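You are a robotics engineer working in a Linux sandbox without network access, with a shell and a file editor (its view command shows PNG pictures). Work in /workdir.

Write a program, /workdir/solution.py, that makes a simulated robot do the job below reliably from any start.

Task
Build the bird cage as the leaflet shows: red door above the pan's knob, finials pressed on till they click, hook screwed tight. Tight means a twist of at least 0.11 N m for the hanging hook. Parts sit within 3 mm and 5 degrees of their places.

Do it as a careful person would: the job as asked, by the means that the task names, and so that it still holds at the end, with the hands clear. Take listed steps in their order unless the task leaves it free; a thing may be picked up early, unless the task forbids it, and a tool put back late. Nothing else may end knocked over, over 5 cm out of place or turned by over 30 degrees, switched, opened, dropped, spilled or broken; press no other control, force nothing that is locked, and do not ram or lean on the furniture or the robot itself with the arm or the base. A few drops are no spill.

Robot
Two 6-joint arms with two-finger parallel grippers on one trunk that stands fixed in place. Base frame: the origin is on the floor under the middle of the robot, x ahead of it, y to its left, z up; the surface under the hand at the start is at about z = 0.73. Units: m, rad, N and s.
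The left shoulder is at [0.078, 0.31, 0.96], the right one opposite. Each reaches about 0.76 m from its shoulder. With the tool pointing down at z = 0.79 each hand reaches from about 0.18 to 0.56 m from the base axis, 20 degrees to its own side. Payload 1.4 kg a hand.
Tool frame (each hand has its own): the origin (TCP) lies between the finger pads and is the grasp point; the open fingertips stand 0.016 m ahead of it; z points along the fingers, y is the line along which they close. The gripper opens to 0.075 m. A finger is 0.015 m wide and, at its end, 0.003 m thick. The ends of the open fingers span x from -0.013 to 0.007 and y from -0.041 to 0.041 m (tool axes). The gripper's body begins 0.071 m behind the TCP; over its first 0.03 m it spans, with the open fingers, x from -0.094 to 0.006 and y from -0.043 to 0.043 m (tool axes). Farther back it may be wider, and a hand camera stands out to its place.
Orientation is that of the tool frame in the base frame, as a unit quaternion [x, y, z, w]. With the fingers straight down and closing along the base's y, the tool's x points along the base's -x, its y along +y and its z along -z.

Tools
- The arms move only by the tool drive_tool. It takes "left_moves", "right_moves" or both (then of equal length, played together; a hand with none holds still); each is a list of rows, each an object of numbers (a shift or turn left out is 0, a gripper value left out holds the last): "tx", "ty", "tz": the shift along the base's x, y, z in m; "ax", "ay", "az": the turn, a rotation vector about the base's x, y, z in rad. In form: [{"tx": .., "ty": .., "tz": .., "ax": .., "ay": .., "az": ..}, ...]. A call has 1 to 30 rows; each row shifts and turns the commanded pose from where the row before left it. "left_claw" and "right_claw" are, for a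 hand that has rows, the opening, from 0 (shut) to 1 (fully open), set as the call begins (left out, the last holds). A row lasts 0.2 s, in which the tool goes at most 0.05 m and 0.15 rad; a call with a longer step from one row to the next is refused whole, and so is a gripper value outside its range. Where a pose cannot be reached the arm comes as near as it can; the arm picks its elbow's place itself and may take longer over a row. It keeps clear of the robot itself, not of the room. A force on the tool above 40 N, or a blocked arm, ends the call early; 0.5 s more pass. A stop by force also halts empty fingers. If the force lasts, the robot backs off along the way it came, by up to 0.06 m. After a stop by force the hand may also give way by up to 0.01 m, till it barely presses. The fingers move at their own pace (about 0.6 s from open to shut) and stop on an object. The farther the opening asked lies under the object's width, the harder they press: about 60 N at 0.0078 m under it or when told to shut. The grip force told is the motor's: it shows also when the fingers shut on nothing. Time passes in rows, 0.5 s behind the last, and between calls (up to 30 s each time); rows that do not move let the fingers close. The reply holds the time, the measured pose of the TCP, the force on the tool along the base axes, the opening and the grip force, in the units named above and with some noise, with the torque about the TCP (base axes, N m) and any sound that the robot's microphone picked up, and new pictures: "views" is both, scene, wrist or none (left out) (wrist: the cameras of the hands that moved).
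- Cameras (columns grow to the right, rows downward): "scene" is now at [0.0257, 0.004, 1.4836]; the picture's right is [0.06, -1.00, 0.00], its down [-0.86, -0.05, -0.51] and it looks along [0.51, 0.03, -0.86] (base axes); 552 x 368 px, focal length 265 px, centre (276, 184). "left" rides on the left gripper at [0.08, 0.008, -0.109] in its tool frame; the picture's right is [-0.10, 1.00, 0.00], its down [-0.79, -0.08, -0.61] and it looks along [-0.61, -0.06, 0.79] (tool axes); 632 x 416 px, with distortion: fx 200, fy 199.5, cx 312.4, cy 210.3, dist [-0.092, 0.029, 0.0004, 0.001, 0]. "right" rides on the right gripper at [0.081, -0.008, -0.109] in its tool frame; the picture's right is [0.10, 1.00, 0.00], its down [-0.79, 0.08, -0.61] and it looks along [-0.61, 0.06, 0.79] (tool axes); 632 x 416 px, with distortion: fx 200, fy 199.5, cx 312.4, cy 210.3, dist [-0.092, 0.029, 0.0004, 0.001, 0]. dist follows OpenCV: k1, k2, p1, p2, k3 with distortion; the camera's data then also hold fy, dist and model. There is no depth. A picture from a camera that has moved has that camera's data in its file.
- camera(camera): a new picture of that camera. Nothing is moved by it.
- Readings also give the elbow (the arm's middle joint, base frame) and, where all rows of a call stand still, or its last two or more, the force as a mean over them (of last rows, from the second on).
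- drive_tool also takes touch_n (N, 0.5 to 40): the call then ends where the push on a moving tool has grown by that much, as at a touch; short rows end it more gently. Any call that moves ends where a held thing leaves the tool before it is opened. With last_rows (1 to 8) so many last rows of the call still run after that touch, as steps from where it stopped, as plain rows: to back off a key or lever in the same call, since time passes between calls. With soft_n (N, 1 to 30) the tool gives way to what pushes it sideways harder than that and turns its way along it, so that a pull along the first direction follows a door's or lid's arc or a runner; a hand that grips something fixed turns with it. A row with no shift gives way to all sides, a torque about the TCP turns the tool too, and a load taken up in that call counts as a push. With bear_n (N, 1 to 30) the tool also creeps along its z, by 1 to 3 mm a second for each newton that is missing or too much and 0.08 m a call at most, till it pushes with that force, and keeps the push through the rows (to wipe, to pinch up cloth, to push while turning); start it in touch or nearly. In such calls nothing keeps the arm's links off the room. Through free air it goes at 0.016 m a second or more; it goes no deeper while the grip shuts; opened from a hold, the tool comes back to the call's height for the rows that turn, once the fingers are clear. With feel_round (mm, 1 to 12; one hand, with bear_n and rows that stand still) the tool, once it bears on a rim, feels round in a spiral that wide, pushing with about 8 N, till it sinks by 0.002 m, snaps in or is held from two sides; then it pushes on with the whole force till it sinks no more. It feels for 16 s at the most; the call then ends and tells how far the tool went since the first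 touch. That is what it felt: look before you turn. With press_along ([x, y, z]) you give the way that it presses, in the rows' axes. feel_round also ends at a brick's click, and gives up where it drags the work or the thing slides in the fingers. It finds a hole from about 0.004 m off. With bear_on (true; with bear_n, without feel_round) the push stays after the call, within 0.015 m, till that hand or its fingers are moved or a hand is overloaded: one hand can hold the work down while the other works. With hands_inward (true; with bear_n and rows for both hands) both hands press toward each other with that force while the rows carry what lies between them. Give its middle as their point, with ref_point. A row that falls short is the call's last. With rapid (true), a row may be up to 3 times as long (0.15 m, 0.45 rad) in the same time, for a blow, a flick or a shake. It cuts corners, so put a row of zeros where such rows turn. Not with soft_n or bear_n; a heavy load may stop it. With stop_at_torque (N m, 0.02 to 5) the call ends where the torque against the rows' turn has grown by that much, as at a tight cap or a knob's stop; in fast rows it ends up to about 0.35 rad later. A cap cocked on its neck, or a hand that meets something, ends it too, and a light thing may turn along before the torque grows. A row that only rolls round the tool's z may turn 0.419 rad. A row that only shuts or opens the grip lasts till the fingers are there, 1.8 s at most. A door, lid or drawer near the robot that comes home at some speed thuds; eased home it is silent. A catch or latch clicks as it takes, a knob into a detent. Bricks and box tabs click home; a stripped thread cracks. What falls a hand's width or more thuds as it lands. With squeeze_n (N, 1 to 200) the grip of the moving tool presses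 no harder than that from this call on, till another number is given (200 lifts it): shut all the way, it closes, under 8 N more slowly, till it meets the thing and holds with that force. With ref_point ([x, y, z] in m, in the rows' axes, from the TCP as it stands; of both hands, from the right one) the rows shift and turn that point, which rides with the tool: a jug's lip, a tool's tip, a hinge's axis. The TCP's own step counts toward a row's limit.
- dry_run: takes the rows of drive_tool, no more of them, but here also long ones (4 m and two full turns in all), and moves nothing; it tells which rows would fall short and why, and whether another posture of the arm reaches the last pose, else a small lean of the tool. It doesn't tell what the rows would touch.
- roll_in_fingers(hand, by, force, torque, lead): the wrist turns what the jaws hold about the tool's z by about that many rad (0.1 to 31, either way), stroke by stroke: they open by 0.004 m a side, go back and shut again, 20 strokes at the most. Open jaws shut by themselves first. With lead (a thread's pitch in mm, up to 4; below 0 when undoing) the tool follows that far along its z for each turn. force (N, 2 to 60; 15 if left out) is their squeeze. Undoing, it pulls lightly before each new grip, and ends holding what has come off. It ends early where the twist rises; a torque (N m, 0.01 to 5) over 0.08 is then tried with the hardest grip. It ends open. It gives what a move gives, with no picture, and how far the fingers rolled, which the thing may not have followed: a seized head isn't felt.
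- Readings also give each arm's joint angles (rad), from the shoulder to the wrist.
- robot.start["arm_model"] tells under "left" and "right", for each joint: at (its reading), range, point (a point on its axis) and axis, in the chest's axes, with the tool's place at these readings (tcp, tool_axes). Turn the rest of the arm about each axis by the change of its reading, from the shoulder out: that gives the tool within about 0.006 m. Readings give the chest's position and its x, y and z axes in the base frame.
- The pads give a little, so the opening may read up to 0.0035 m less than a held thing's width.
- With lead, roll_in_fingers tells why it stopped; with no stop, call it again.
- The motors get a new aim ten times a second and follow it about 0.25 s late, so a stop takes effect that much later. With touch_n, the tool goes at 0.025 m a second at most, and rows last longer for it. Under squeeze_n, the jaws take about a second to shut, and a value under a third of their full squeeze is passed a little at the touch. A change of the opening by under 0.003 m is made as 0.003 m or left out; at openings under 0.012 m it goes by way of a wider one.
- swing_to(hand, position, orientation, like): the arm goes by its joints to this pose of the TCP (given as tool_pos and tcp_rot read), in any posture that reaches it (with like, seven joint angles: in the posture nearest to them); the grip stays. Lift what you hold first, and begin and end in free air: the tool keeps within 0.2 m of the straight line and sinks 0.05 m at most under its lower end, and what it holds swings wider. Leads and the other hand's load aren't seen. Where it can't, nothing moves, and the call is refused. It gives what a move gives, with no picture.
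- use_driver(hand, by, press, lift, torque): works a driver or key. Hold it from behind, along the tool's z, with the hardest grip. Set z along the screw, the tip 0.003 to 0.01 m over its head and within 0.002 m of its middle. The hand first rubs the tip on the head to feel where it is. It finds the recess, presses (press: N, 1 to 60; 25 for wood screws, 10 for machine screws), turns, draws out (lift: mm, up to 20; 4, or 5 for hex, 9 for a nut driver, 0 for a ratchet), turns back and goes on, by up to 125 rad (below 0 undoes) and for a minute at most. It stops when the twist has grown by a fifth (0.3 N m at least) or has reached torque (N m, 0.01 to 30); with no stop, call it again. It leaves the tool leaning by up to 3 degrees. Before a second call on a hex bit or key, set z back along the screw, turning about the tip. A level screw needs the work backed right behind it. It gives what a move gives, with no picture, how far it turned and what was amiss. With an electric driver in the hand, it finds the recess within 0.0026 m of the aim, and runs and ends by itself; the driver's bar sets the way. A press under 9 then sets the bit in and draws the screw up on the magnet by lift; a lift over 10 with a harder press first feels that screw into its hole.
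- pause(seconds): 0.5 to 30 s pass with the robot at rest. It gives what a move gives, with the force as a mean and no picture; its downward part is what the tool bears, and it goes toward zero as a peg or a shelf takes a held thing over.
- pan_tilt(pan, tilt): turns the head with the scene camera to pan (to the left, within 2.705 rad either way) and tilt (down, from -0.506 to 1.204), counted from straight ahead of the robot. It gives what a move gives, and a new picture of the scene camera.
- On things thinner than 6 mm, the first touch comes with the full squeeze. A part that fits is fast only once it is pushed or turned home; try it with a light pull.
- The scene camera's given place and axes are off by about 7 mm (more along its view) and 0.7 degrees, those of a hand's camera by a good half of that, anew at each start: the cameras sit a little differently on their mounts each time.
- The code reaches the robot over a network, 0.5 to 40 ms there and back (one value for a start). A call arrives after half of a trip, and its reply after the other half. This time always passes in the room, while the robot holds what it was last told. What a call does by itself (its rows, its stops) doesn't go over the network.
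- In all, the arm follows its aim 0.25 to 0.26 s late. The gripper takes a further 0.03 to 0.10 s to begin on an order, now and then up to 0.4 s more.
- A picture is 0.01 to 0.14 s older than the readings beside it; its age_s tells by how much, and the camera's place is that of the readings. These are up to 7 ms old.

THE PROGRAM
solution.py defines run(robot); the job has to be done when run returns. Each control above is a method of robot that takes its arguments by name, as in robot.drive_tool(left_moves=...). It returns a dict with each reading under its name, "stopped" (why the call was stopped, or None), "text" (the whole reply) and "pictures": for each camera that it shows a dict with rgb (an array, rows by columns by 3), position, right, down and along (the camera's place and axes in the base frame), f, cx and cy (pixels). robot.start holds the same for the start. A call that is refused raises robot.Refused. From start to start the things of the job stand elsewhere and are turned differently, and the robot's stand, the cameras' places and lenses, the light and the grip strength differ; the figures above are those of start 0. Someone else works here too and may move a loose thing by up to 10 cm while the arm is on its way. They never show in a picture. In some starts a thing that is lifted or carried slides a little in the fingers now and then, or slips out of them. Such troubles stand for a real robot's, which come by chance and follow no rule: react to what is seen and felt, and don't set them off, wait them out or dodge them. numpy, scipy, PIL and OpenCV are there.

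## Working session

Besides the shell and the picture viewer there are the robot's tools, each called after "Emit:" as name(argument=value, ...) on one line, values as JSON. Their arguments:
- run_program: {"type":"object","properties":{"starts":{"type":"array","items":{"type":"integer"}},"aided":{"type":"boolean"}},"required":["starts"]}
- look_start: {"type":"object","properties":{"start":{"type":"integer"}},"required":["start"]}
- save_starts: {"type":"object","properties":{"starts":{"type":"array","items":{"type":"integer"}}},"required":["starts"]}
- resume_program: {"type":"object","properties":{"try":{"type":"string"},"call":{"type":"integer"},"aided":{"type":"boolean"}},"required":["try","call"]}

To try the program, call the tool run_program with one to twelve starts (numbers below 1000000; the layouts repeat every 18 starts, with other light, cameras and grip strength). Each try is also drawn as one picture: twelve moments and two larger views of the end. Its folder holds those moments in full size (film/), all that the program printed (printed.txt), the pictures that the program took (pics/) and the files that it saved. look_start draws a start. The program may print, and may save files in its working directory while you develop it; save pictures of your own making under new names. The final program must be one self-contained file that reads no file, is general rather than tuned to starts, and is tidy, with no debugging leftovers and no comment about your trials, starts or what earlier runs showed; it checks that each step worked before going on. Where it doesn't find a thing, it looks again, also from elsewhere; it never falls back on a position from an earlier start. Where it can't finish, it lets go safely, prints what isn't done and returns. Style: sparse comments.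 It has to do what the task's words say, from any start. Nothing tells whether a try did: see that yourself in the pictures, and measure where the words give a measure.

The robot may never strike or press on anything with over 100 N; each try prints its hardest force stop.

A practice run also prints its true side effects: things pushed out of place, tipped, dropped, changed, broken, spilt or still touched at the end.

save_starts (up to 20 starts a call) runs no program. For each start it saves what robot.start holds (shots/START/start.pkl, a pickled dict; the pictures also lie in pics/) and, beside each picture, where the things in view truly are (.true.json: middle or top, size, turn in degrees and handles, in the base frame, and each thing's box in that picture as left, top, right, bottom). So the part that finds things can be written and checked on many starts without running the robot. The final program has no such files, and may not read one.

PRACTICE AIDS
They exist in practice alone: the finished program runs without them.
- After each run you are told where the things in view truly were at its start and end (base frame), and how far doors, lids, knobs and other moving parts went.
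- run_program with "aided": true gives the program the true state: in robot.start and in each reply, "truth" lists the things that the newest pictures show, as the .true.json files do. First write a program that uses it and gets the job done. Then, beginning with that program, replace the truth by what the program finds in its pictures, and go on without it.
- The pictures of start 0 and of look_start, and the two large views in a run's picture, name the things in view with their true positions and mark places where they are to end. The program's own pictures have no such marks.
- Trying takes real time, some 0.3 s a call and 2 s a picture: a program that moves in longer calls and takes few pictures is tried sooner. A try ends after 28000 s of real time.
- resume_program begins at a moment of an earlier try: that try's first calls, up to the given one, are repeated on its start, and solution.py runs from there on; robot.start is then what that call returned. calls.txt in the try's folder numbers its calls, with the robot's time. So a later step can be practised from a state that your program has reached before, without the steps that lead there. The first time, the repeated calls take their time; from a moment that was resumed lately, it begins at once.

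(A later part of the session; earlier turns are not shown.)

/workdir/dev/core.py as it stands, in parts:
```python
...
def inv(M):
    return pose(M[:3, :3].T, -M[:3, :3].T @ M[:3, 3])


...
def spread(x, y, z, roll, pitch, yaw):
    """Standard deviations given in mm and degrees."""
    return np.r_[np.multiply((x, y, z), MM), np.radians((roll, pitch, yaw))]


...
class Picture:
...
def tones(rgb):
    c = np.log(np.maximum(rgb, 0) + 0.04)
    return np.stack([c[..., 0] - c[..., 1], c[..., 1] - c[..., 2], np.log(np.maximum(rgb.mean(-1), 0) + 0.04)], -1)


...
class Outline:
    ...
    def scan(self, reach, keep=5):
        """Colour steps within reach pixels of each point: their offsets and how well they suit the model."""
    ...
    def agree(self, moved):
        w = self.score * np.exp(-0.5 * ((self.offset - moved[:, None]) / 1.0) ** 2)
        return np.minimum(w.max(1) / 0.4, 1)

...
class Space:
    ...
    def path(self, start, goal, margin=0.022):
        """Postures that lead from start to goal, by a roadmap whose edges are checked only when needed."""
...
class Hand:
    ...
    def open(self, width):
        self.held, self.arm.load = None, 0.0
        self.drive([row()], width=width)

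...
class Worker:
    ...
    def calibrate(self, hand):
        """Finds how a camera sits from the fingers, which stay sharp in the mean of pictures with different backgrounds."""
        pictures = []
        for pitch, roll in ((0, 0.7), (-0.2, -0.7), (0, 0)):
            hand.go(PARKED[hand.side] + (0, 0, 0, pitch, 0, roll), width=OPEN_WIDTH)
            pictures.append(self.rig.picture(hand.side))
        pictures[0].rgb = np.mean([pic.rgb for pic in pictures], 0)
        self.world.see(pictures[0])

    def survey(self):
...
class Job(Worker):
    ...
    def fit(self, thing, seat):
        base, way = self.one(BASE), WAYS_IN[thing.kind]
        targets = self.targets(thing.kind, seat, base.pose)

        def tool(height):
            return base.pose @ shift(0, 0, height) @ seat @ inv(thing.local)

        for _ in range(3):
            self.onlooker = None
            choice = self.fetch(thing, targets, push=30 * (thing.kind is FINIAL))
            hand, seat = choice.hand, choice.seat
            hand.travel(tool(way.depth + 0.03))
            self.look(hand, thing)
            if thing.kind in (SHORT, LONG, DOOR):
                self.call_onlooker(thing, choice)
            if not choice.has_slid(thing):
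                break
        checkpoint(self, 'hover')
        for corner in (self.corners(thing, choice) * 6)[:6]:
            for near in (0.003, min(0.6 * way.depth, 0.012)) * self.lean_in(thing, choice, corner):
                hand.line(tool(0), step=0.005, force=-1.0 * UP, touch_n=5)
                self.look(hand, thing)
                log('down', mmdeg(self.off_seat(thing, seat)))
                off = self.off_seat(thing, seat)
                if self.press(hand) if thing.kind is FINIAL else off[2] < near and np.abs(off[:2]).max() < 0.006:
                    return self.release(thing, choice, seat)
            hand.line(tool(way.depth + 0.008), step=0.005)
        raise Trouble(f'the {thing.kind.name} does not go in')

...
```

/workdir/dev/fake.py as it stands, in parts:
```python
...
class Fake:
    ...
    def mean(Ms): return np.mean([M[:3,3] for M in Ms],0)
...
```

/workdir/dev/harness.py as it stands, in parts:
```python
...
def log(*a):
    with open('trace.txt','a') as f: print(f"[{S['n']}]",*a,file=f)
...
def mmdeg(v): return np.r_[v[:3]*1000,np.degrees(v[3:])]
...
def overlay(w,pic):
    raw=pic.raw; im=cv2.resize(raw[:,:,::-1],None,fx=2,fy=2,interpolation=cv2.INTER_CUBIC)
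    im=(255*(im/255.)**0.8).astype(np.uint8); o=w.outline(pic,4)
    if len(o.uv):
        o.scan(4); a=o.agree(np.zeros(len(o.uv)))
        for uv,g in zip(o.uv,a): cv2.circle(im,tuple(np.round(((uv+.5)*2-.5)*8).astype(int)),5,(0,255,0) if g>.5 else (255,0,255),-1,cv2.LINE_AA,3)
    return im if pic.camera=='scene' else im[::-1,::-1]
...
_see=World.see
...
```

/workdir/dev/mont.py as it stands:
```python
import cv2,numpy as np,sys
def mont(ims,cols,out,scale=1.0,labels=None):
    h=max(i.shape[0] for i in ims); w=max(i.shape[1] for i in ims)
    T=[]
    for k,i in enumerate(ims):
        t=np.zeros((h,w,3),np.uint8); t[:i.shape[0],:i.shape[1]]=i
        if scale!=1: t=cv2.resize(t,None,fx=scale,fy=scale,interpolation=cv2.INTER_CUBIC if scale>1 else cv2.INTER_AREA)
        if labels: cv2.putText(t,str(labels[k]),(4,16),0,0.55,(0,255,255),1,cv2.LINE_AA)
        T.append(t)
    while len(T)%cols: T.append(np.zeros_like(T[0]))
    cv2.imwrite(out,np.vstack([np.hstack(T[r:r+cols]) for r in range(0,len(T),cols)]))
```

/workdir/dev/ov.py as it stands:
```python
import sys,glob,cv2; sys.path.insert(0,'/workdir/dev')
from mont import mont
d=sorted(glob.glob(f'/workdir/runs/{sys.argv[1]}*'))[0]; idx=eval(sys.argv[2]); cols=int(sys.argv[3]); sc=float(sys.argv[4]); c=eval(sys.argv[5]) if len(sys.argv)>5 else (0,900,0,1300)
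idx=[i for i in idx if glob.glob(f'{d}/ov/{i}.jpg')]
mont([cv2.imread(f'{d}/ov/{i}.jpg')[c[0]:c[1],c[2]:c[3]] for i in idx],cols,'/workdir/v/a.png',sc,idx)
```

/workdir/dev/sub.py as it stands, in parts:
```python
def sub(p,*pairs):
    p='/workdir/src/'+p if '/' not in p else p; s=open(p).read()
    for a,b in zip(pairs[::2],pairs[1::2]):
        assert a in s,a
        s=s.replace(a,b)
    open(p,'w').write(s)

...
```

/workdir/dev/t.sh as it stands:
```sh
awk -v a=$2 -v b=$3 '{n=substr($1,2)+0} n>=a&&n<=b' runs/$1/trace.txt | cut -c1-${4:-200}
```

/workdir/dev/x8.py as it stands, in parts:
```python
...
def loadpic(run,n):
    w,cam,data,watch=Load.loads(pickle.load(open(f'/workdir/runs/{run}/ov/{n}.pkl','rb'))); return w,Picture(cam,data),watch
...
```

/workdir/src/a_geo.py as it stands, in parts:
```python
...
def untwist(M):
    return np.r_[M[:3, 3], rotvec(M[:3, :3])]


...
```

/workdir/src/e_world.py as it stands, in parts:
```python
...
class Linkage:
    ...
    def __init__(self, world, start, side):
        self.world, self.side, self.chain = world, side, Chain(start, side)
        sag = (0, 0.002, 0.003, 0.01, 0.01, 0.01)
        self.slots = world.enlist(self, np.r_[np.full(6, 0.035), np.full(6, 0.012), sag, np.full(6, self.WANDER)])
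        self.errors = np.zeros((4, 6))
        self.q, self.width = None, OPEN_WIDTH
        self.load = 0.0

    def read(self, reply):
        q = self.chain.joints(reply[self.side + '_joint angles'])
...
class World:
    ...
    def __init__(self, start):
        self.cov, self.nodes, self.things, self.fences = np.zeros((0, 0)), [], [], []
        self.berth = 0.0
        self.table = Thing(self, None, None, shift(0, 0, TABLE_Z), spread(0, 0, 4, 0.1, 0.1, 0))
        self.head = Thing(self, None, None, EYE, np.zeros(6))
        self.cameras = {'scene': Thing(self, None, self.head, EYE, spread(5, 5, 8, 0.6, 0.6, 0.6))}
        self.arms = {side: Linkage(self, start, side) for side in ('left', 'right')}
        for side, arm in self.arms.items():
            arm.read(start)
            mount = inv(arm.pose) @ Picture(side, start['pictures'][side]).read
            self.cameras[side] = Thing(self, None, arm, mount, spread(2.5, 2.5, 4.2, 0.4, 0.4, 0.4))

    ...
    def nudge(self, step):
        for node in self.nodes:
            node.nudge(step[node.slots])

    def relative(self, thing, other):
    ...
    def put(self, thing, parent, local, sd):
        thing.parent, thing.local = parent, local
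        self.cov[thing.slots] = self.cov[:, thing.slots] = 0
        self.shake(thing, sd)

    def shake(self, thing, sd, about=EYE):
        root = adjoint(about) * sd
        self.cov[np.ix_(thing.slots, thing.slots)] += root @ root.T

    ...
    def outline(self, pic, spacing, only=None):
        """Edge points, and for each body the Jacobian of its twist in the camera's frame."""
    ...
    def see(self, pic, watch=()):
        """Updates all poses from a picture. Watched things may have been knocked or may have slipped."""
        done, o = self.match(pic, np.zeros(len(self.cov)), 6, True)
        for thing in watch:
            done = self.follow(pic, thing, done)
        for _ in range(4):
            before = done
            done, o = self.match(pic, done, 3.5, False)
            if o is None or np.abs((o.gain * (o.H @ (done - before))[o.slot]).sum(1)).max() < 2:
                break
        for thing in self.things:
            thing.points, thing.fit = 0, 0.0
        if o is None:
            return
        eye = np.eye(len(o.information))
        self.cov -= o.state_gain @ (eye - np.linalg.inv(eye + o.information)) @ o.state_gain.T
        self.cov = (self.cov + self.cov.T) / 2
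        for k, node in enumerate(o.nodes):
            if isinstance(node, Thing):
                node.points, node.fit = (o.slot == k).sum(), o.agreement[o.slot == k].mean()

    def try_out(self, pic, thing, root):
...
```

```bash
cd /workdir && bash dev/t.sh 029_start92 528 547 200 | grep -v "^\[54[46]\] \(guess\|find\)"; python3 dev/ov.py 029_start92 "[540,544,546,610]" 2 0.6
```

```text
[528] drive_tool r 1 {'right_claw': 0.42} t 805.4 F [0.3, 0.5, -0.1] w 31.6 stops so far: 1, the hardest at 40 N
[529] drive_tool r 6  t 807.1 F [-2.1, 0.4, 0.4] w 31.6 stops so far: 1, the hardest at 40 N
[530] see right inn 0.3 0.10 base:0.66/29 [-0.  -0.1  0.  -0.  -0.   0. ] finial:0.96/26 [ 0.1 -0.1  0.1 -0.   0.  -0. ]
[530] seated finial [ 0.1  0.1  0.1 -0.   0.  -0. ] 26 0.9610228956806535
[530] == checkpoint step 19 done real 1121
[531] pan_tilt r 0 {'pan': 0.0, 'tilt': 1.05} t 808.5 F [0.7, 0.2, 0.5] w 31.6 stops so far: 1, the hardest at 40 N
[531] fit finial right -0.11 tilt 40 [ 0.  0. 10.] 0.0
[532] drive_tool r 19 {'right_claw': 0.42} t 813.0 F [0.3, -0.1, -0.5] w 31.6 stops so far: 1, the hardest at 40 N
[533] see right inn 0.6 0.04 strip:0.47/100 [-0.1 -0.1 -0.   0.  -0.  -0. ] finial:0.93/20 [ 0.  0.  0. -0.  0. -0.]
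[533] expect finial 20 0.93
[534] drive_tool r 3  t 814.3 F [0.3, -0.1, 0.9] w 31.6 stops so far: 1, the hardest at 40 N
[535] see right inn 0.6 0.12 finial:0.76/30 [ 0.  0.  0. -0. -0. -0.]
[535] expect finial 30 0.76
[536] drive_tool r 6  t 816.2 F [-0.8, 0.5, 0.8] w 31.6 stops so far: 1, the hardest at 40 N
[537] drive_tool r 1 {'squeeze_n': 200, 'right_claw': 0.0} t 817.1 F [0.3, -0.7, 0.7] w 16.8 stops so far: 1, the hardest at 40 N
[538] drive_tool r 6  t 818.8 F [0.6, -0.6, -0.7] w 16.8 stops so far: 1, the hardest at 40 N
[539] see right inn 0.2 0.04 finial:0.35/28 [ 0.1  0.   0.2 -0.  -0.  -0. ]
[540] drive_tool r 21  t 821.0 F [0.1, -0.1, 0.6] w 0.0 heard: thud stops so far: 1, the hardest at 40 N stopped in row 8 (right hand): the held thing left the tool; the commanded pose is now the meas
[541] drive_tool r 1 {'right_claw': 0.42} t 821.9 F [-0.6, -0.4, -0.3] w 32.0 stops so far: 1, the hardest at 40 N
[542] drive_tool r 6  t 823.6 F [-1.1, -1.1, -0.8] w 32.0 stops so far: 1, the hardest at 40 N
[542] TROUBLE the finial slipped out
[542] == checkpoint trouble real 1133
[543] drive_tool r 12  t 826.6 F [-0.4, 0.5, 0.4] w 32.0 stops so far: 1, the hardest at 40 N
[544] pan_tilt r 0 {'pan': 0.0, 'tilt': 1.05} t 827.6 F [0.0, 0.1, -0.4] w 32.0 stops so far: 1, the hardest at 40 N
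[544] see scene inn 3.2 0.18
[544] truth []
[545] drive_tool r 19 {'right_claw': 1.0} t 835.2 F [-1.4, -0.5, 0.2] w 74.5 stops so far: 1, the hardest at 40 N
[546] see right inn 2.2 0.36
[546] see right inn 0.1 0.01
[547] pan_tilt r 0 {'pan': 0.0, 'tilt': 1.05} t 837.5 F [-1.6, 0.4, -0.2] w 74.5 stops so far: 1, the hardest at 40 N
[547] TROUBLE no grip takes the finial to its place
[547] == checkpoint trouble real 1145
```

View /workdir/v/a.png

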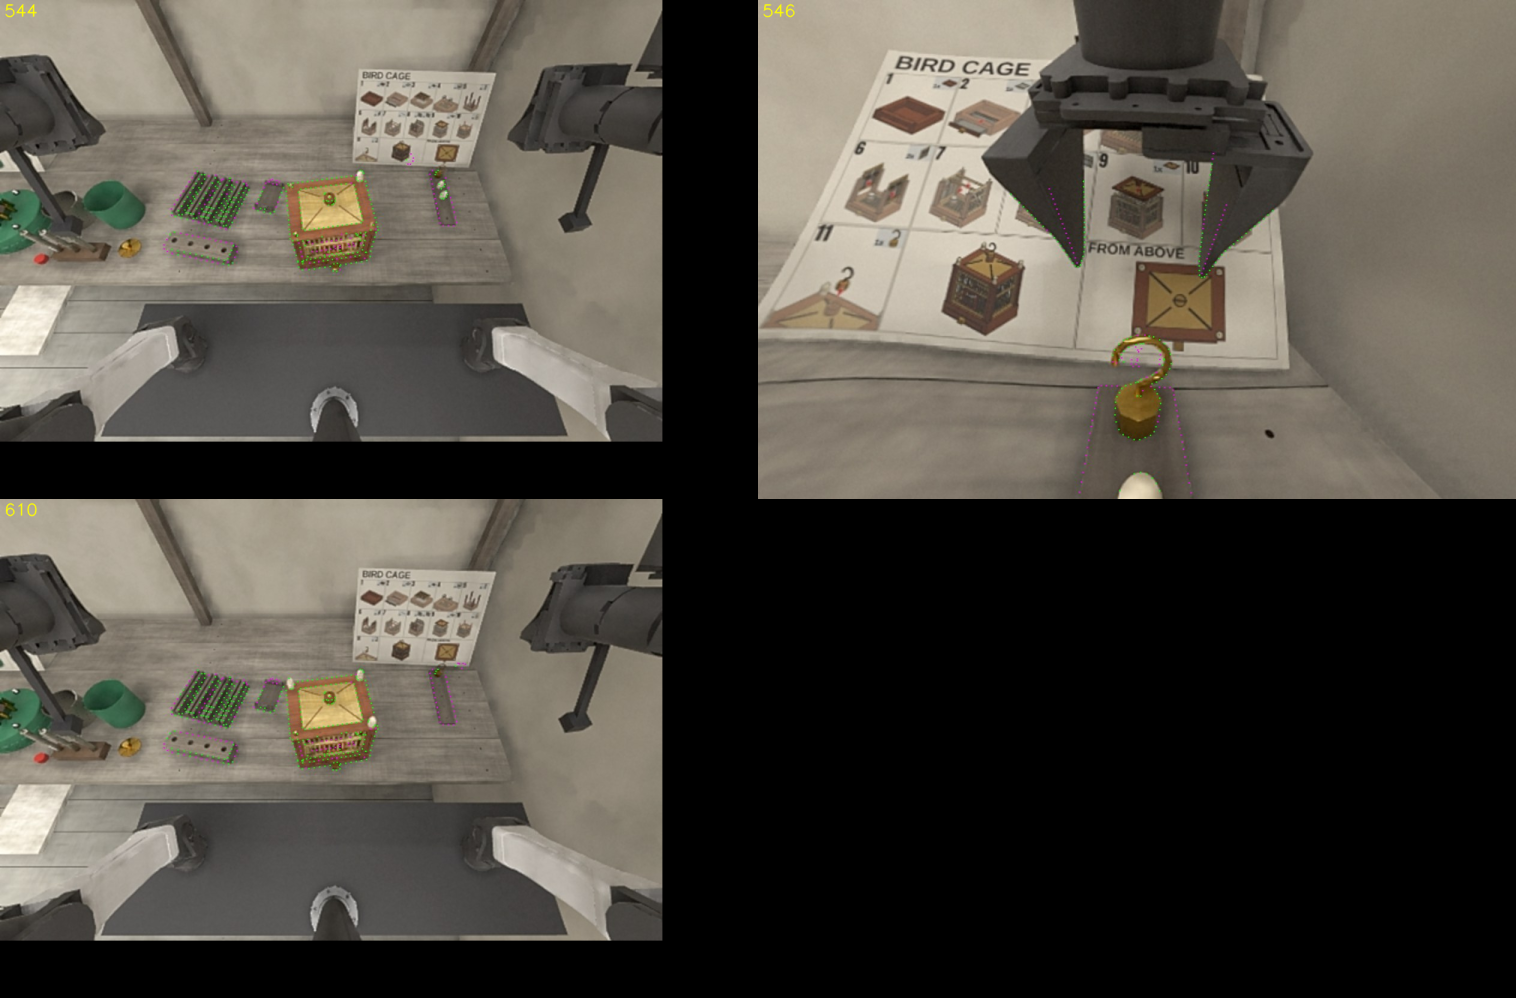

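```bash
cd /workdir && bash dev/t.sh 029_start87 530 800 230 | grep -v "drive_tool\|see \|checkpoint\|expect\|pan_tilt\|   hover\|   dip\|   seen\|down \|pressed\|seated\|guess finial" | head -70 | cut -c1-170
```

```text
[534] TROUBLE the finial slipped out
[536] find dropped finial scene 0.70 [ 508.6 -446.5  730.4] t0 r7 | 0.88 [ 509.1 -460.   739.2] t90 r0 |
[536] truth []
[538] find dropped finial right 0.59 [ 506.6 -447.3  730.1] t1 r142 | 0.80 [ 506.7 -457.   739.3] t92 r0 |
[539] TROUBLE no grip takes the finial to its place
[541] fit finial right -0.1 tilt 40 [ 0.  0. 10.] -120.00000000000001
[566] fit finial right -0.03 tilt 20 [ 0.  0. 10.] 0.0
[594] nudge 0.44 right [-41.8  40.2   0. ] -0.16
[603] find dropped finial scene 0.68 [ 476.  -404.3  730.7] t0 r-10 | 0.62 [ 694.5 -543.3  738.3] t90 r-0 |
[603] truth []
[605] find dropped finial right 0.57 [ 477.8 -404.5  730.8] t1 r-48 | 0.81 [ 471.8 -413.3  739.9] t92 r0 |
[605] fit finial right -0.12 tilt 85 [0. 0. 8.] -0.3023937115137559
[622] find dropped finial scene 0.64 [ 470.7 -401.6  730.8] t0 r-50 | 0.65 [ 695.1 -540.6  738.7] t90 r-0 |
[622] truth []
[623] find dropped finial scene 0.47 [ 703.2 -541.8  729.6] t0 r-25 | 0.66 [ 695.  -541.   738.7] t90 r-0 |
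[623] truth []
[625] find dropped finial right 0.63 [ 468.9 -401.1  730.8] t1 r89 | 0.73 [ 471.3 -412.9  739.3] t89 r1 |
[627] find dropped finial right 0.56 [ 466.  -402.7  730.7] t0 r0 | 0.82 [ 471.2 -412.4  738.9] t89 r1 |
[627] fit finial right -0.2 tilt 65 [0. 0. 8.] -0.618594841113224
[635] TROUBLE missed the finial
[637] find dropped finial scene 0.63 [ 469.8 -401.3  730.7] t0 r47 | 0.68 [ 695.  -540.1  738.5] t90 r-0 |
[637] truth []
[638] find dropped finial scene 0.47 [ 703.4 -541.4  729.6] t0 r-24 | 0.66 [ 695.5 -540.5  738.6] t91 r-0 |
[638] truth []
[640] find dropped finial right 0.62 [ 468.3 -403.7  730.7] t1 r107 | 0.80 [ 469.4 -414.3  739.1] t89 r1 |
[642] find dropped finial right 0.62 [ 466.  -403.2  730.8] t1 r111 | 0.80 [ 469.7 -414.4  739.6] t92 r1 |
[643] fit finial right -0.22 tilt 65 [0. 0. 8.] -0.713771225087059
[651] TROUBLE missed the finial
[653] find dropped finial scene 0.66 [ 461.9 -399.6  730.7] t0 r-29 | 0.66 [ 694.8 -539.7  738.5] t90 r-0 |
[653] truth []
[655] find dropped finial right 0.61 [ 460.4 -399.1  730.5] t1 r139 | 0.70 [ 463.  -409.3  739.4] t90 r1 |
[656] fit finial right -0.28 tilt 65 [0. 0. 8.] -0.5238268565854677
[664] TROUBLE missed the finial
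[666] find dropped finial scene 0.65 [ 460.6 -399.1  730.7] t1 r-18 | 0.66 [ 694.9 -539.7  738.3] t90 r-0 |
[666] truth []
[667] find dropped finial scene 0.51 [ 672.6 -518.9  729.8] t1 r30 | 0.65 [ 695.7 -540.4  738.3] t90 r-0 |
[667] truth []
[669] find dropped finial right 0.65 [ 461.4 -400.1  730.6] t1 r67 | 0.68 [ 463.2 -411.8  739.1] t89 r1 |
[671] find dropped finial right 0.63 [ 460.1 -399.2  730.6] t1 r132 | 0.77 [ 463.8 -409.8  739.2] t90 r1 |
[672] fit finial right -0.23 tilt 65 [0. 0. 8.] -0.6735328752085885
[680] TROUBLE missed the finial
[682] find dropped finial scene 0.63 [ 463.8 -400.7  730.7] t0 r-116 | 0.66 [ 693.5 -538.6  738.4] t90 r-0 |
[682] truth []
[683] find dropped finial scene 0.53 [ 673.2 -518.   729.7] t0 r11 | 0.67 [ 695.2 -538.4  738.4] t91 r-0 |
[683] truth []
[685] find dropped finial right 0.70 [ 461.1 -401.2  730.6] t1 r113 | 0.75 [ 463.8 -411.   739.3] t90 r0 |
[687] find dropped finial right 0.57 [ 458.9 -402.7  730.7] t1 r164 | 0.82 [ 464.4 -413.3  739. ] t88 r1 |
[688] fit finial right -0.18 tilt 65 [0. 0. 8.] -0.9664933589303715
[696] TROUBLE missed the finial
[698] find dropped finial scene 0.74 [ 458.4 -415.1  730.8] t0 r-0 | 0.93 [ 464.4 -426.2  739.5] t90 r1 |
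[698] truth []
[700] find dropped finial right 0.62 [ 455.6 -417.1  731. ] t1 r146 | 0.90 [ 464.5 -426.3  739.3] t90 r1 |
[701] fit finial right -0.19 tilt 65 [0. 0. 8.] -0.6325640153701828
[709] TROUBLE missed the finial
[711] find dropped finial scene 0.68 [ 464.3 -416.   730.7] t0 r14 | 0.88 [ 470.7 -428.4  739.5] t90 r1 |
[711] truth []
[713] find dropped finial right 0.58 [ 464.1 -419.2  730.8] t1 r11 | 0.88 [ 471.4 -427.8  739.4] t90 r1 |
[714] fit finial right -0.19 tilt 65 [0. 0. 8.] -0.5812118832202194
[731] find dropped finial scene 0.75 [ 515.6 -379.7  730.5] t0 r-8 | 0.68 [ 764.5 -575.7  738.2] t90 r-0 |
[731] truth []
[733] find dropped finial right 0.77 [ 517.7 -381.   730.3] t1 r-176 | 0.68 [ 508.7 -380.9  739.8] t92 r-0 |
[733] fit finial right -0.05 tilt 20 [ 0.  0. 10.] -105.0
[758] fit hook right 0.09 tilt 30 [ 0.   0.  10.5] 29.999999999999996
[774] thread [ 5.5 -1.1 59. ]
[781] thread [ 0.8  0.8 53.9]
[791] screw [ 0.   0.  53.1] -124 0.7730854270784062 False
[797] screw [ 0.1  0.  52.7] 127 0.7879876410631128 False
```

```bash
cd /workdir && bash dev/t.sh 029_start87 605 636 150 | grep -v "guess\|truth\|find dr"; python3 dev/ov.py 029_start87 "[607,609,629,631]" 2 0.55
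```

```text
[605] see right inn 0.7 0.21
[605] see right inn 0.2 0.04
[605] fit finial right -0.12 tilt 85 [0. 0. 8.] -0.3023937115137559
[606] drive_tool r 9 {'right_claw': 0.45} t 929.0 F [-1.0, 0.2, -0.2] w 33.8
[607] see right inn 3.4 0.30 finial:0.63/24 [-0.3  0.8  0.4 -0.   0.  -0.1]
[607] expect finial 24 0.63
[608] drive_tool r 4  t 930.6 F [-0.7, -0.9, 0.2] w 33.8
[609] see right inn 1.4 0.09 finial:0.56/32 [ 0.1 -0.1  0.1 -0.2 -0.4 -0.3]
[609] expect finial 32 0.56
[610] drive_tool r 6  t 932.5 F [-0.1, -0.7, 0.5] w 33.8
[611] drive_tool r 1 {'squeeze_n': 200, 'right_claw': 0.0} t 933.4 F [-2.2, 0.3, 1.1] w 15.9
[612] drive_tool r 6  t 935.2 F [-0.1, -0.1, 0.0] w 15.9
[613] see right inn 0.5 0.15 finial:0.46/26 [ 0.4 -0.  -0.1  0.  -0.3  0. ]
[614] drive_tool r 7  t 937.3 F [0.8, 0.8, 0.8] w 15.9
[615] see right inn 2.1 0.32 finial:0.34/25 [ 0.1  0.  -0.   0.  -0.5  0. ]
[616] drive_tool r 9 {'touch_n': 5} t 940.0 F [0.0, 0.0, 0.1] w 15.9
[617] drive_tool r 3  t 941.1 F [-1.3, -0.1, 2.3] w 15.9
[618] drive_tool r 2  t 942.0 F [-1.2, 0.3, 0.2] w 15.9
[619] drive_tool r 1 {'right_claw': 0.45} t 943.0 F [0.6, 0.3, 0.3] w 34.0
[620] drive_tool r 6  t 944.9 F [1.9, -0.5, -0.3] w 34.0
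[621] drive_tool r 16  t 948.7 F [-0.5, 0.0, 0.3] w 34.0
[622] pan_tilt r 0 {'pan': 0.0, 'tilt': 1.05} t 949.7 F [0.1, 0.1, 0.4] w 34.0
[622] see scene inn 0.6 0.03
[623] pan_tilt r 0 {'pan': 0.0, 'tilt': 1.05} t 953.8 F [1.5, -0.8, -0.4] w 34.0
[623] see scene inn 0.4 0.02
[624] drive_tool r 12 {'right_claw': 1.0} t 957.6 F [-0.6, -0.2, -0.4] w 74.6
[625] see right inn 1.2 0.30
[626] drive_tool r 5 {'right_claw': 1.0} t 962.1 F [-0.2, -0.7, 1.1] w 74.6
[627] see right inn 1.0 0.19
[627] see right inn 0.2 0.05
[627] fit finial right -0.2 tilt 65 [0. 0. 8.] -0.618594841113224
[628] drive_tool r 15 {'right_claw': 0.45} t 967.0 F [-1.5, -0.3, -0.6] w 33.7
[629] see right inn 1.2 0.39 finial:0.17/29 [ 0.   0.  -0.1  0.2 -0.1 -0. ]
[629] expect finial 29 0.17
[630] drive_tool r 3  t 968.4 F [0.2, -0.4, 0.2] w 33.7
[631] see right inn 0.4 0.04 finial:0.55/26 [ 0.   4.1  1.7  1.6 -0.3 -0.6]
[631] expect finial 26 0.55
[632] drive_tool r 5  t 970.1 F [-0.1, -0.3, 0.5] w 33.7
[633] drive_tool r 1 {'squeeze_n': 200, 'right_claw': 0.0} t 971.2 F [-1.6, 1.0, 0.6] w 0.0
[634] drive_tool r 1 {'right_claw': 0.45} t 972.2 F [0.2, -0.5, 0.7] w 34.0
[635] drive_tool r 6  t 973.9 F [-0.4, 0.1, -0.3] w 34.0
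[635] TROUBLE missed the finial
[635] == checkpoint trouble real 1342
[636] drive_tool r 18  t 978.0 F [0.4, 0.1, 0.4] w 34.0
```

View /workdir/v/a.png

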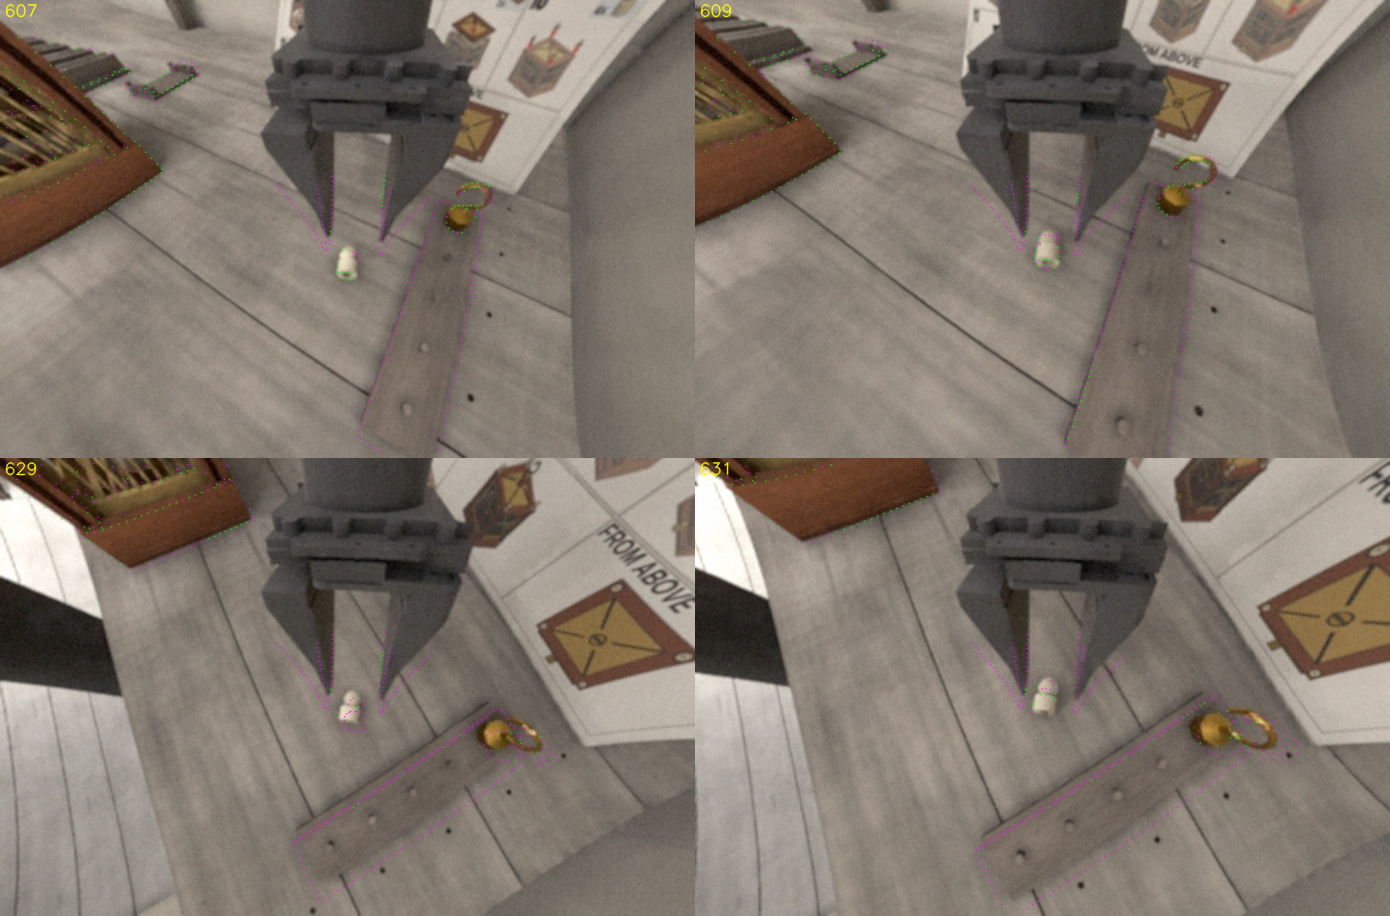

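```bash
cd /workdir && bash dev/t.sh 029_start87 0 24 120 | grep see; cat > dev/x31.py <<'EOF'
from x8 import *
import sys
def fing(w,pic):
    o=w.outline(pic,3); k=(o.body>=len(w.things))&o.usable
    o.scan(12); return k.sum(), o.agree(np.zeros(len(o.uv)))[k].mean() if k.any() else 0
for run in sorted(glob.glob('/workdir/runs/%s_*'%sys.argv[1])):
    run=os.path.basename(run); fs=sorted(int(os.path.basename(f)[:-4]) for f in glob.glob(f'/workdir/runs/{run}/ov/*.pkl'))
    res={'left':[],'right':[]}
    for f in fs[3::5]:
        w,pic,watch=loadpic(run,f)
        if pic.camera!='scene': res[pic.camera].append(fing(w,pic)[1])
    w0=loadpic(run,fs[0])[0]
    print(run,*['%s %.2f %s'%(s,np.mean(res[s]),mmdeg(untwist(inv(w0.cameras[s].local)@w.cameras[s].local))) for s in res])
EOF
cd dev; export OMP_NUM_THREADS=1; (python3 x31.py 029 > /tmp/a1 &  python3 x31.py 026 > /tmp/a2; wait); cat /tmp/a1 /tmp/a2
```

```text
[8] see left inn 4.1 0.16
[14] see right inn 2.4 0.10
[15] see scene inn 0.2 0.03
[17] see left inn 6.5 4.75
[17] see left inn 0.2 0.04
[19] see right inn 9.7 2.61
[19] see right inn 1.1 0.12
[21] see left inn 2.7 0.39
[21] see left inn 0.2 0.04
[24] see right inn 10.9 0.70
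[24] see right inn 0.8 0.09
029_start84 left 0.67 [-2.1 -3.1  0.9  0.  -0.1 -0.1] right 0.75 [ 1.  -2.3  3.6  0.2 -0.1 -0.2]
029_start85 left 0.68 [-1.   1.6  3.1  0.5 -0.1  0. ] right 0.64 [1.9 2.9 1.6 0.7 0.3 0. ]
029_start86 left 0.56 [-0.1 -4.2 -6.4 -0.1  0.3 -0.3] right 0.73 [-1.2  2.   5.5 -0.1  0.2 -0. ]
029_start87 left 0.76 [-2.7 -0.2 -3.2  0.3 -0.  -0.1] right 0.18 [ 1.   0.4 -7.7  0.2  0.1  0.3]
029_start88 left 0.73 [-2.7 -0.4 -5.   0.2 -0.3 -0.3] right 0.73 [-3.7  2.2 -0.9 -0.1  0.1 -0.1]
029_start89 left 0.63 [ 1.1 -1.9  2.4  0.8  0.1 -0.1] right 0.70 [  0.2  -1.7 -12.7   0.5  -0.3  -0.4]
029_start90 left 0.68 [-1.   2.7 -1.8  0.3  0.1 -0.2] right 0.74 [ 3.2 -2.  -1.8 -0.3  0.2 -0.2]
029_start91 left 0.70 [ 0.5 -1.5  8.9 -0.1 -0.2 -0.3] right 0.52 [ 0.8 -0.5 -9.5  0.2  0.2  0.3]
029_start92 left 0.64 [ 1.3  3.1 -4.1  0.6  0.  -0.2] right 0.66 [-1.8 -3.1 -4.7 -0.2  0.3 -0.1]
029_start93 left 0.65 [ 2.7 -3.9  0.2  0.7  0.6  0.4] right 0.63 [ 0.9  2.7 -1.8  0.3 -0.6 -0.1]
029_start94 left 0.64 [-1.  -2.4 -1.  -0.2 -0.2 -0.2] right 0.66 [-1.8  4.5 -1.1  0.2  0.6  0.1]
029_start95 left 0.71 [-4.2  0.1 -4.2  0.   0.1  0.2] right 0.64 [-4.  -0.6 -3.7  0.1 -0.3  0.4]
026_start72 left 0.59 [-1.  -0.9  1.4 -0.3  0.1 -0.3] right 0.62 [-1.  -1.5  0.1  0.5  0.3  0. ]
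026_start73 left 0.64 [-1.  -3.  -5.5  0.4  0.   0.1] right 0.65 [-2.8  1.8  5.5  0.1  0.2 -0.5]
026_start74 left 0.69 [ 0.1 -6.6 -1.3  0.3 -0.2  0.2] right 0.78 [ 0.6  0.9  3.6  0.1  0.  -0.4]
026_start75 left 0.62 [ 4.6 -2.2 -4.2 -0.  -0.  -0. ] right 0.63 [-1.1  2.6  2.1  0.4  0.1  0.3]
026_start76 left 0.66 [  1.6   1.3 -11.4  -0.1  -0.1   0.1] right 0.70 [-0.6 -2.5  2.3 -0.3  0.2  0.3]
026_start77 left 0.67 [ -2.4  -1.6 -12.2   0.3   0.2   0.1] right 0.83 [  1.1  -2.9 -10.3   0.3   0.1   0.1]
026_start78 left 0.70 [-1.4 -1.4 -2.4  0.5 -0.3 -0.1] right 0.73 [ 0.4  0.5  2.5 -0.1 -0.1 -0. ]
026_start79 left 0.56 [ 2.1 -3.   9.2  0.  -0.1 -0.1] right 0.68 [-2.4 -0.1  2.7  0.4 -0.2  0.2]
026_start80 left 0.62 [ 1.8 -0.   7.4  0.2 -0.4  0.4] right 0.64 [ 2.7 -0.3 -1.   0.3  0.1  0. ]
026_start81 left 0.69 [ 2.5  4.4  2.9  0.9  0.1 -0.4] right 0.79 [ 0.  -2.   6.8  0.2  0.2 -0.4]
026_start82 left 0.75 [-1.5 -0.9  0.4  0.2 -0.2 -0.6] right 0.75 [-1.4  5.3  1.8  0.6 -0.2 -0.1]
026_start83 left 0.59 [-0.  -1.5 -0.8  0.2  0.4  0. ] right 0.62 [-1.2 -4.2 -9.5  0.  -0.  -0.2]
```

```bash
cd /workdir && ls runs/029_start87/pics | head -16; cat > dev/x32.py <<'EOF'
from x8 import *
import sys,json
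from PIL import Image
def calib(run,side):
    fs=sorted(int(os.path.basename(f)[:-4]) for f in glob.glob(f'/workdir/runs/{run}/ov/*.pkl'))
    w,pic,_=loadpic(run,fs[side=='right'])
    files=[f for f in sorted(glob.glob(f'/workdir/runs/{run}/pics/*_{side}.*')) if not f.endswith('json') and not os.path.basename(f).startswith('000')][:3]
    pics=[Picture(side,dict(pic.data,rgb=np.array(Image.open(f))[:,:,:3])) for f in files]
    return w,pics
if __name__=='__main__':
    w,pics=calib('029_start87','right')
    ims=[]
    pic=pics[0]; raws=[p.raw for p in pics]; pic.rgb=np.mean([p.rgb for p in pics],0); pic.raw=np.mean(raws,0).astype(np.uint8)
    ims.append(overlay(w,pic)[250:560,450:850]); w.see(pic); ims.append(overlay(w,pic)[250:560,450:850])
    ims+=[cv2.resize(r[::-1,::-1,::-1],None,fx=2,fy=2)[250:560,450:850] for r in raws]
    cv2.imwrite('/workdir/v/a.png',np.vstack([np.hstack(ims[:2]+[0*ims[0]]),np.hstack(ims[2:])]))
    print(tones(pic.rgb[416-190,632-285]),tones(pic.rgb[416-190,632-370]))
EOF
cd dev; python3 x32.py
```

```text
000_left.json
000_left.png
000_right.json
000_right.png
000_scene.json
000_scene.png
005_left.json
005_left.png
008_left.json
008_left.png
010_left.json
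010_left.png
012_right.json
012_right.png
015_right.json
015_right.png
[-0.   0.   0.1] [-0.   0.  -0.1]
```

View /workdir/v/a.png

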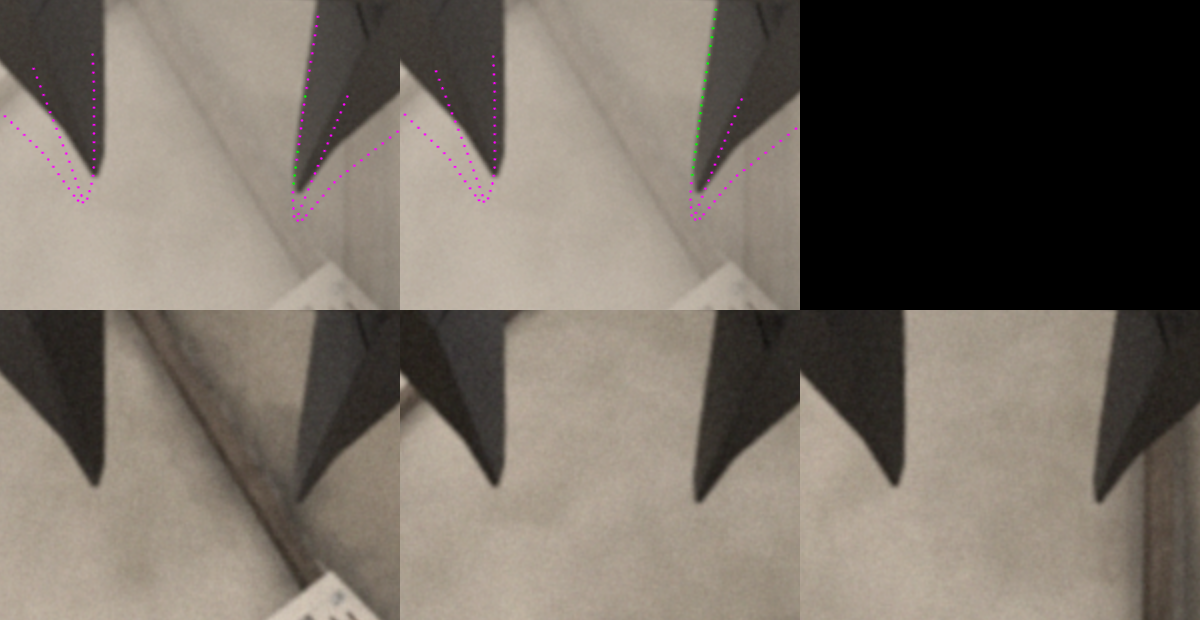

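```bash
cd /workdir && python3 - <<'EOF'
import sys; sys.path.insert(0,'dev')
from sub import *
sub('e_world.py',"mount, spread(2.5, 2.5, 4.2, 0.4, 0.4, 0.4))","mount, spread(3.5, 3.5, 7, 0.4, 0.4, 0.4))",
"""        for thing in self.things:
            thing.points, thing.fit = 0, 0.0
""","""        for node in self.nodes:
            node.points, node.fit = 0, 0.0
""",
"""        for k, node in enumerate(o.nodes):
            if isinstance(node, Thing):
                node.points, node.fit = (o.slot == k).sum(), o.agreement[o.slot == k].mean()
""","""        for node in o.nodes:
            own = np.array([other is node for other in o.nodes])[o.slot]
            node.points, node.fit = own.sum(), o.agreement[own].mean()
""",
"""        self.load = 0.0

    def read""","""        self.load = self.points = self.fit = 0

    def read""")
sub('j_work.py',"""        self.world.see(pictures[0])
""","""        for _ in range(3):
            self.world.see(pictures[0])
            log('calibrate', hand.side, hand.arm.points, hand.arm.fit)
            if hand.arm.fit > 0.45:
                return
            self.world.shake(self.world.cameras[hand.side], spread(6, 6, 12, 0, 0, 0))
""")
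EOF
python3 dev/build.py; cat > dev/x33.py <<'EOF'
from x32 import *
import core; core.log=lambda *a:None
import harness
for run in sorted(glob.glob('/workdir/runs/%s_*'%sys.argv[1])):
    run=os.path.basename(run); out=[]
    for side in ('left','right'):
        for sd in ((2.5,2.5,4.2),(3.5,3.5,7),(7,7,14)):
            w,pics=calib(run,side); cam=w.cameras[side]; L=cam.local
            w.put(cam,cam.parent,L,spread(*sd,.4,.4,.4))
            pic=pics[0]; pic.rgb=np.mean([p.rgb for p in pics],0); harness._see(w,pic)
            out.append('%.2f %s'%(cam.parent.fit,np.round(untwist(inv(L)@cam.local)[:3]*1000).astype(int).tolist()))
    print(run[-7:],' | '.join(out))
EOF
cd dev; export OMP_NUM_THREADS=1; (python3 x33.py 029 > /tmp/a1 &  python3 x33.py 026 > /tmp/a2; wait); cat /tmp/a1 /tmp/a2
```

```text
start84 0.71 [-2, -3, 0] | 0.71 [-2, -3, 0] | 0.71 [-2, -3, 1] | 0.72 [1, -2, 3] | 0.72 [1, -2, 3] | 0.72 [1, -2, 4]
start85 0.72 [-1, 1, 2] | 0.72 [-1, 1, 2] | 0.72 [-1, 1, 2] | 0.71 [2, 2, 1] | 0.71 [2, 2, 1] | 0.71 [3, 2, 1]
start86 0.71 [1, -4, -6] | 0.71 [1, -4, -7] | 0.71 [1, -4, -7] | 0.67 [-1, 2, 5] | 0.67 [-1, 2, 5] | 0.67 [-1, 2, 5]
start87 0.72 [-2, -1, -3] | 0.72 [-3, -1, -3] | 0.72 [-3, -1, -4] | 0.19 [0, 0, -2] | 0.69 [2, -9, -8] | 0.69 [2, -9, -8]
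start88 0.71 [-3, -1, -6] | 0.72 [-3, -1, -6] | 0.72 [-3, -1, -6] | 0.70 [-3, 2, -2] | 0.70 [-3, 2, -2] | 0.70 [-3, 3, -2]
start89 0.70 [1, -3, 2] | 0.70 [1, -3, 2] | 0.70 [1, -3, 2] | 0.67 [0, -2, -12] | 0.68 [0, -2, -12] | 0.68 [0, -2, -13]
start90 0.71 [-1, 2, -2] | 0.72 [-1, 2, -2] | 0.72 [-1, 2, -2] | 0.69 [3, -1, -2] | 0.69 [3, -1, -2] | 0.69 [4, -1, -2]
start91 0.72 [0, -1, 8] | 0.72 [0, -1, 8] | 0.72 [0, -1, 8] | 0.68 [1, -1, -10] | 0.69 [1, -1, -10] | 0.69 [1, -1, -11]
start92 0.70 [1, 2, -4] | 0.70 [1, 2, -4] | 0.70 [1, 2, -4] | 0.69 [-1, -2, -5] | 0.69 [-1, -2, -5] | 0.69 [-1, -2, -6]
start93 0.70 [3, -4, 0] | 0.70 [4, -5, 0] | 0.70 [4, -5, 0] | 0.65 [0, 2, -2] | 0.65 [0, 2, -2] | 0.65 [0, 2, -2]
start94 0.72 [-1, -2, -1] | 0.72 [-1, -2, -1] | 0.72 [-1, -2, -1] | 0.70 [0, 4, -1] | 0.70 [0, 4, -1] | 0.70 [0, 4, -1]
start95 0.71 [-3, 0, -5] | 0.71 [-4, 0, -5] | 0.71 [-4, 0, -5] | 0.69 [-4, -1, -4] | 0.69 [-5, -1, -4] | 0.69 [-5, -1, -5]
start72 0.72 [0, 0, 1] | 0.72 [0, 0, 1] | 0.72 [0, 0, 1] | 0.69 [0, -2, 0] | 0.69 [0, -2, 0] | 0.69 [0, -2, 0]
start73 0.71 [-1, -3, -6] | 0.71 [-1, -3, -6] | 0.71 [-1, -3, -6] | 0.69 [-2, 2, 5] | 0.69 [-2, 2, 5] | 0.68 [-2, 2, 5]
start74 0.70 [0, -6, -2] | 0.70 [-1, -7, -2] | 0.70 [-1, -7, -2] | 0.71 [1, 1, 3] | 0.71 [1, 1, 3] | 0.71 [1, 1, 3]
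start75 0.70 [4, -2, -4] | 0.71 [4, -2, -5] | 0.71 [5, -2, -5] | 0.67 [-1, 2, 2] | 0.67 [-1, 2, 2] | 0.67 [-1, 2, 2]
start76 0.70 [1, 1, -11] | 0.69 [1, 2, -12] | 0.70 [1, 2, -12] | 0.70 [0, -2, 2] | 0.70 [0, -2, 2] | 0.69 [0, -2, 2]
start77 0.70 [-2, -2, -12] | 0.70 [-2, -2, -13] | 0.70 [-2, -2, -13] | 0.69 [1, -3, -10] | 0.70 [1, -3, -11] | 0.70 [1, -3, -11]
start78 0.72 [-2, -2, -3] | 0.72 [-2, -2, -3] | 0.72 [-2, -2, -3] | 0.70 [0, 1, 2] | 0.70 [0, 1, 2] | 0.70 [0, 1, 2]
start79 0.70 [2, -2, 8] | 0.69 [2, -3, 8] | 0.69 [2, -3, 9] | 0.65 [-3, -1, 2] | 0.65 [-3, -1, 3] | 0.64 [-3, -1, 3]
start80 0.72 [1, 0, 6] | 0.72 [1, 0, 7] | 0.73 [1, 0, 7] | 0.67 [2, -1, -2] | 0.67 [3, -1, -2] | 0.67 [3, -1, -2]
start81 0.71 [3, 3, 2] | 0.71 [3, 3, 2] | 0.71 [3, 3, 2] | 0.72 [0, -2, 6] | 0.71 [1, -2, 6] | 0.72 [1, -2, 6]
start82 0.73 [-1, -1, 0] | 0.73 [-1, -1, 0] | 0.73 [-1, -1, 0] | 0.69 [-2, 4, 1] | 0.70 [-2, 4, 1] | 0.70 [-2, 5, 1]
start83 0.71 [1, -2, -1] | 0.71 [1, -2, -1] | 0.71 [1, -2, -1] | 0.65 [-1, -4, -10] | 0.65 [-1, -4, -10] | 0.66 [-1, -4, -10]
```

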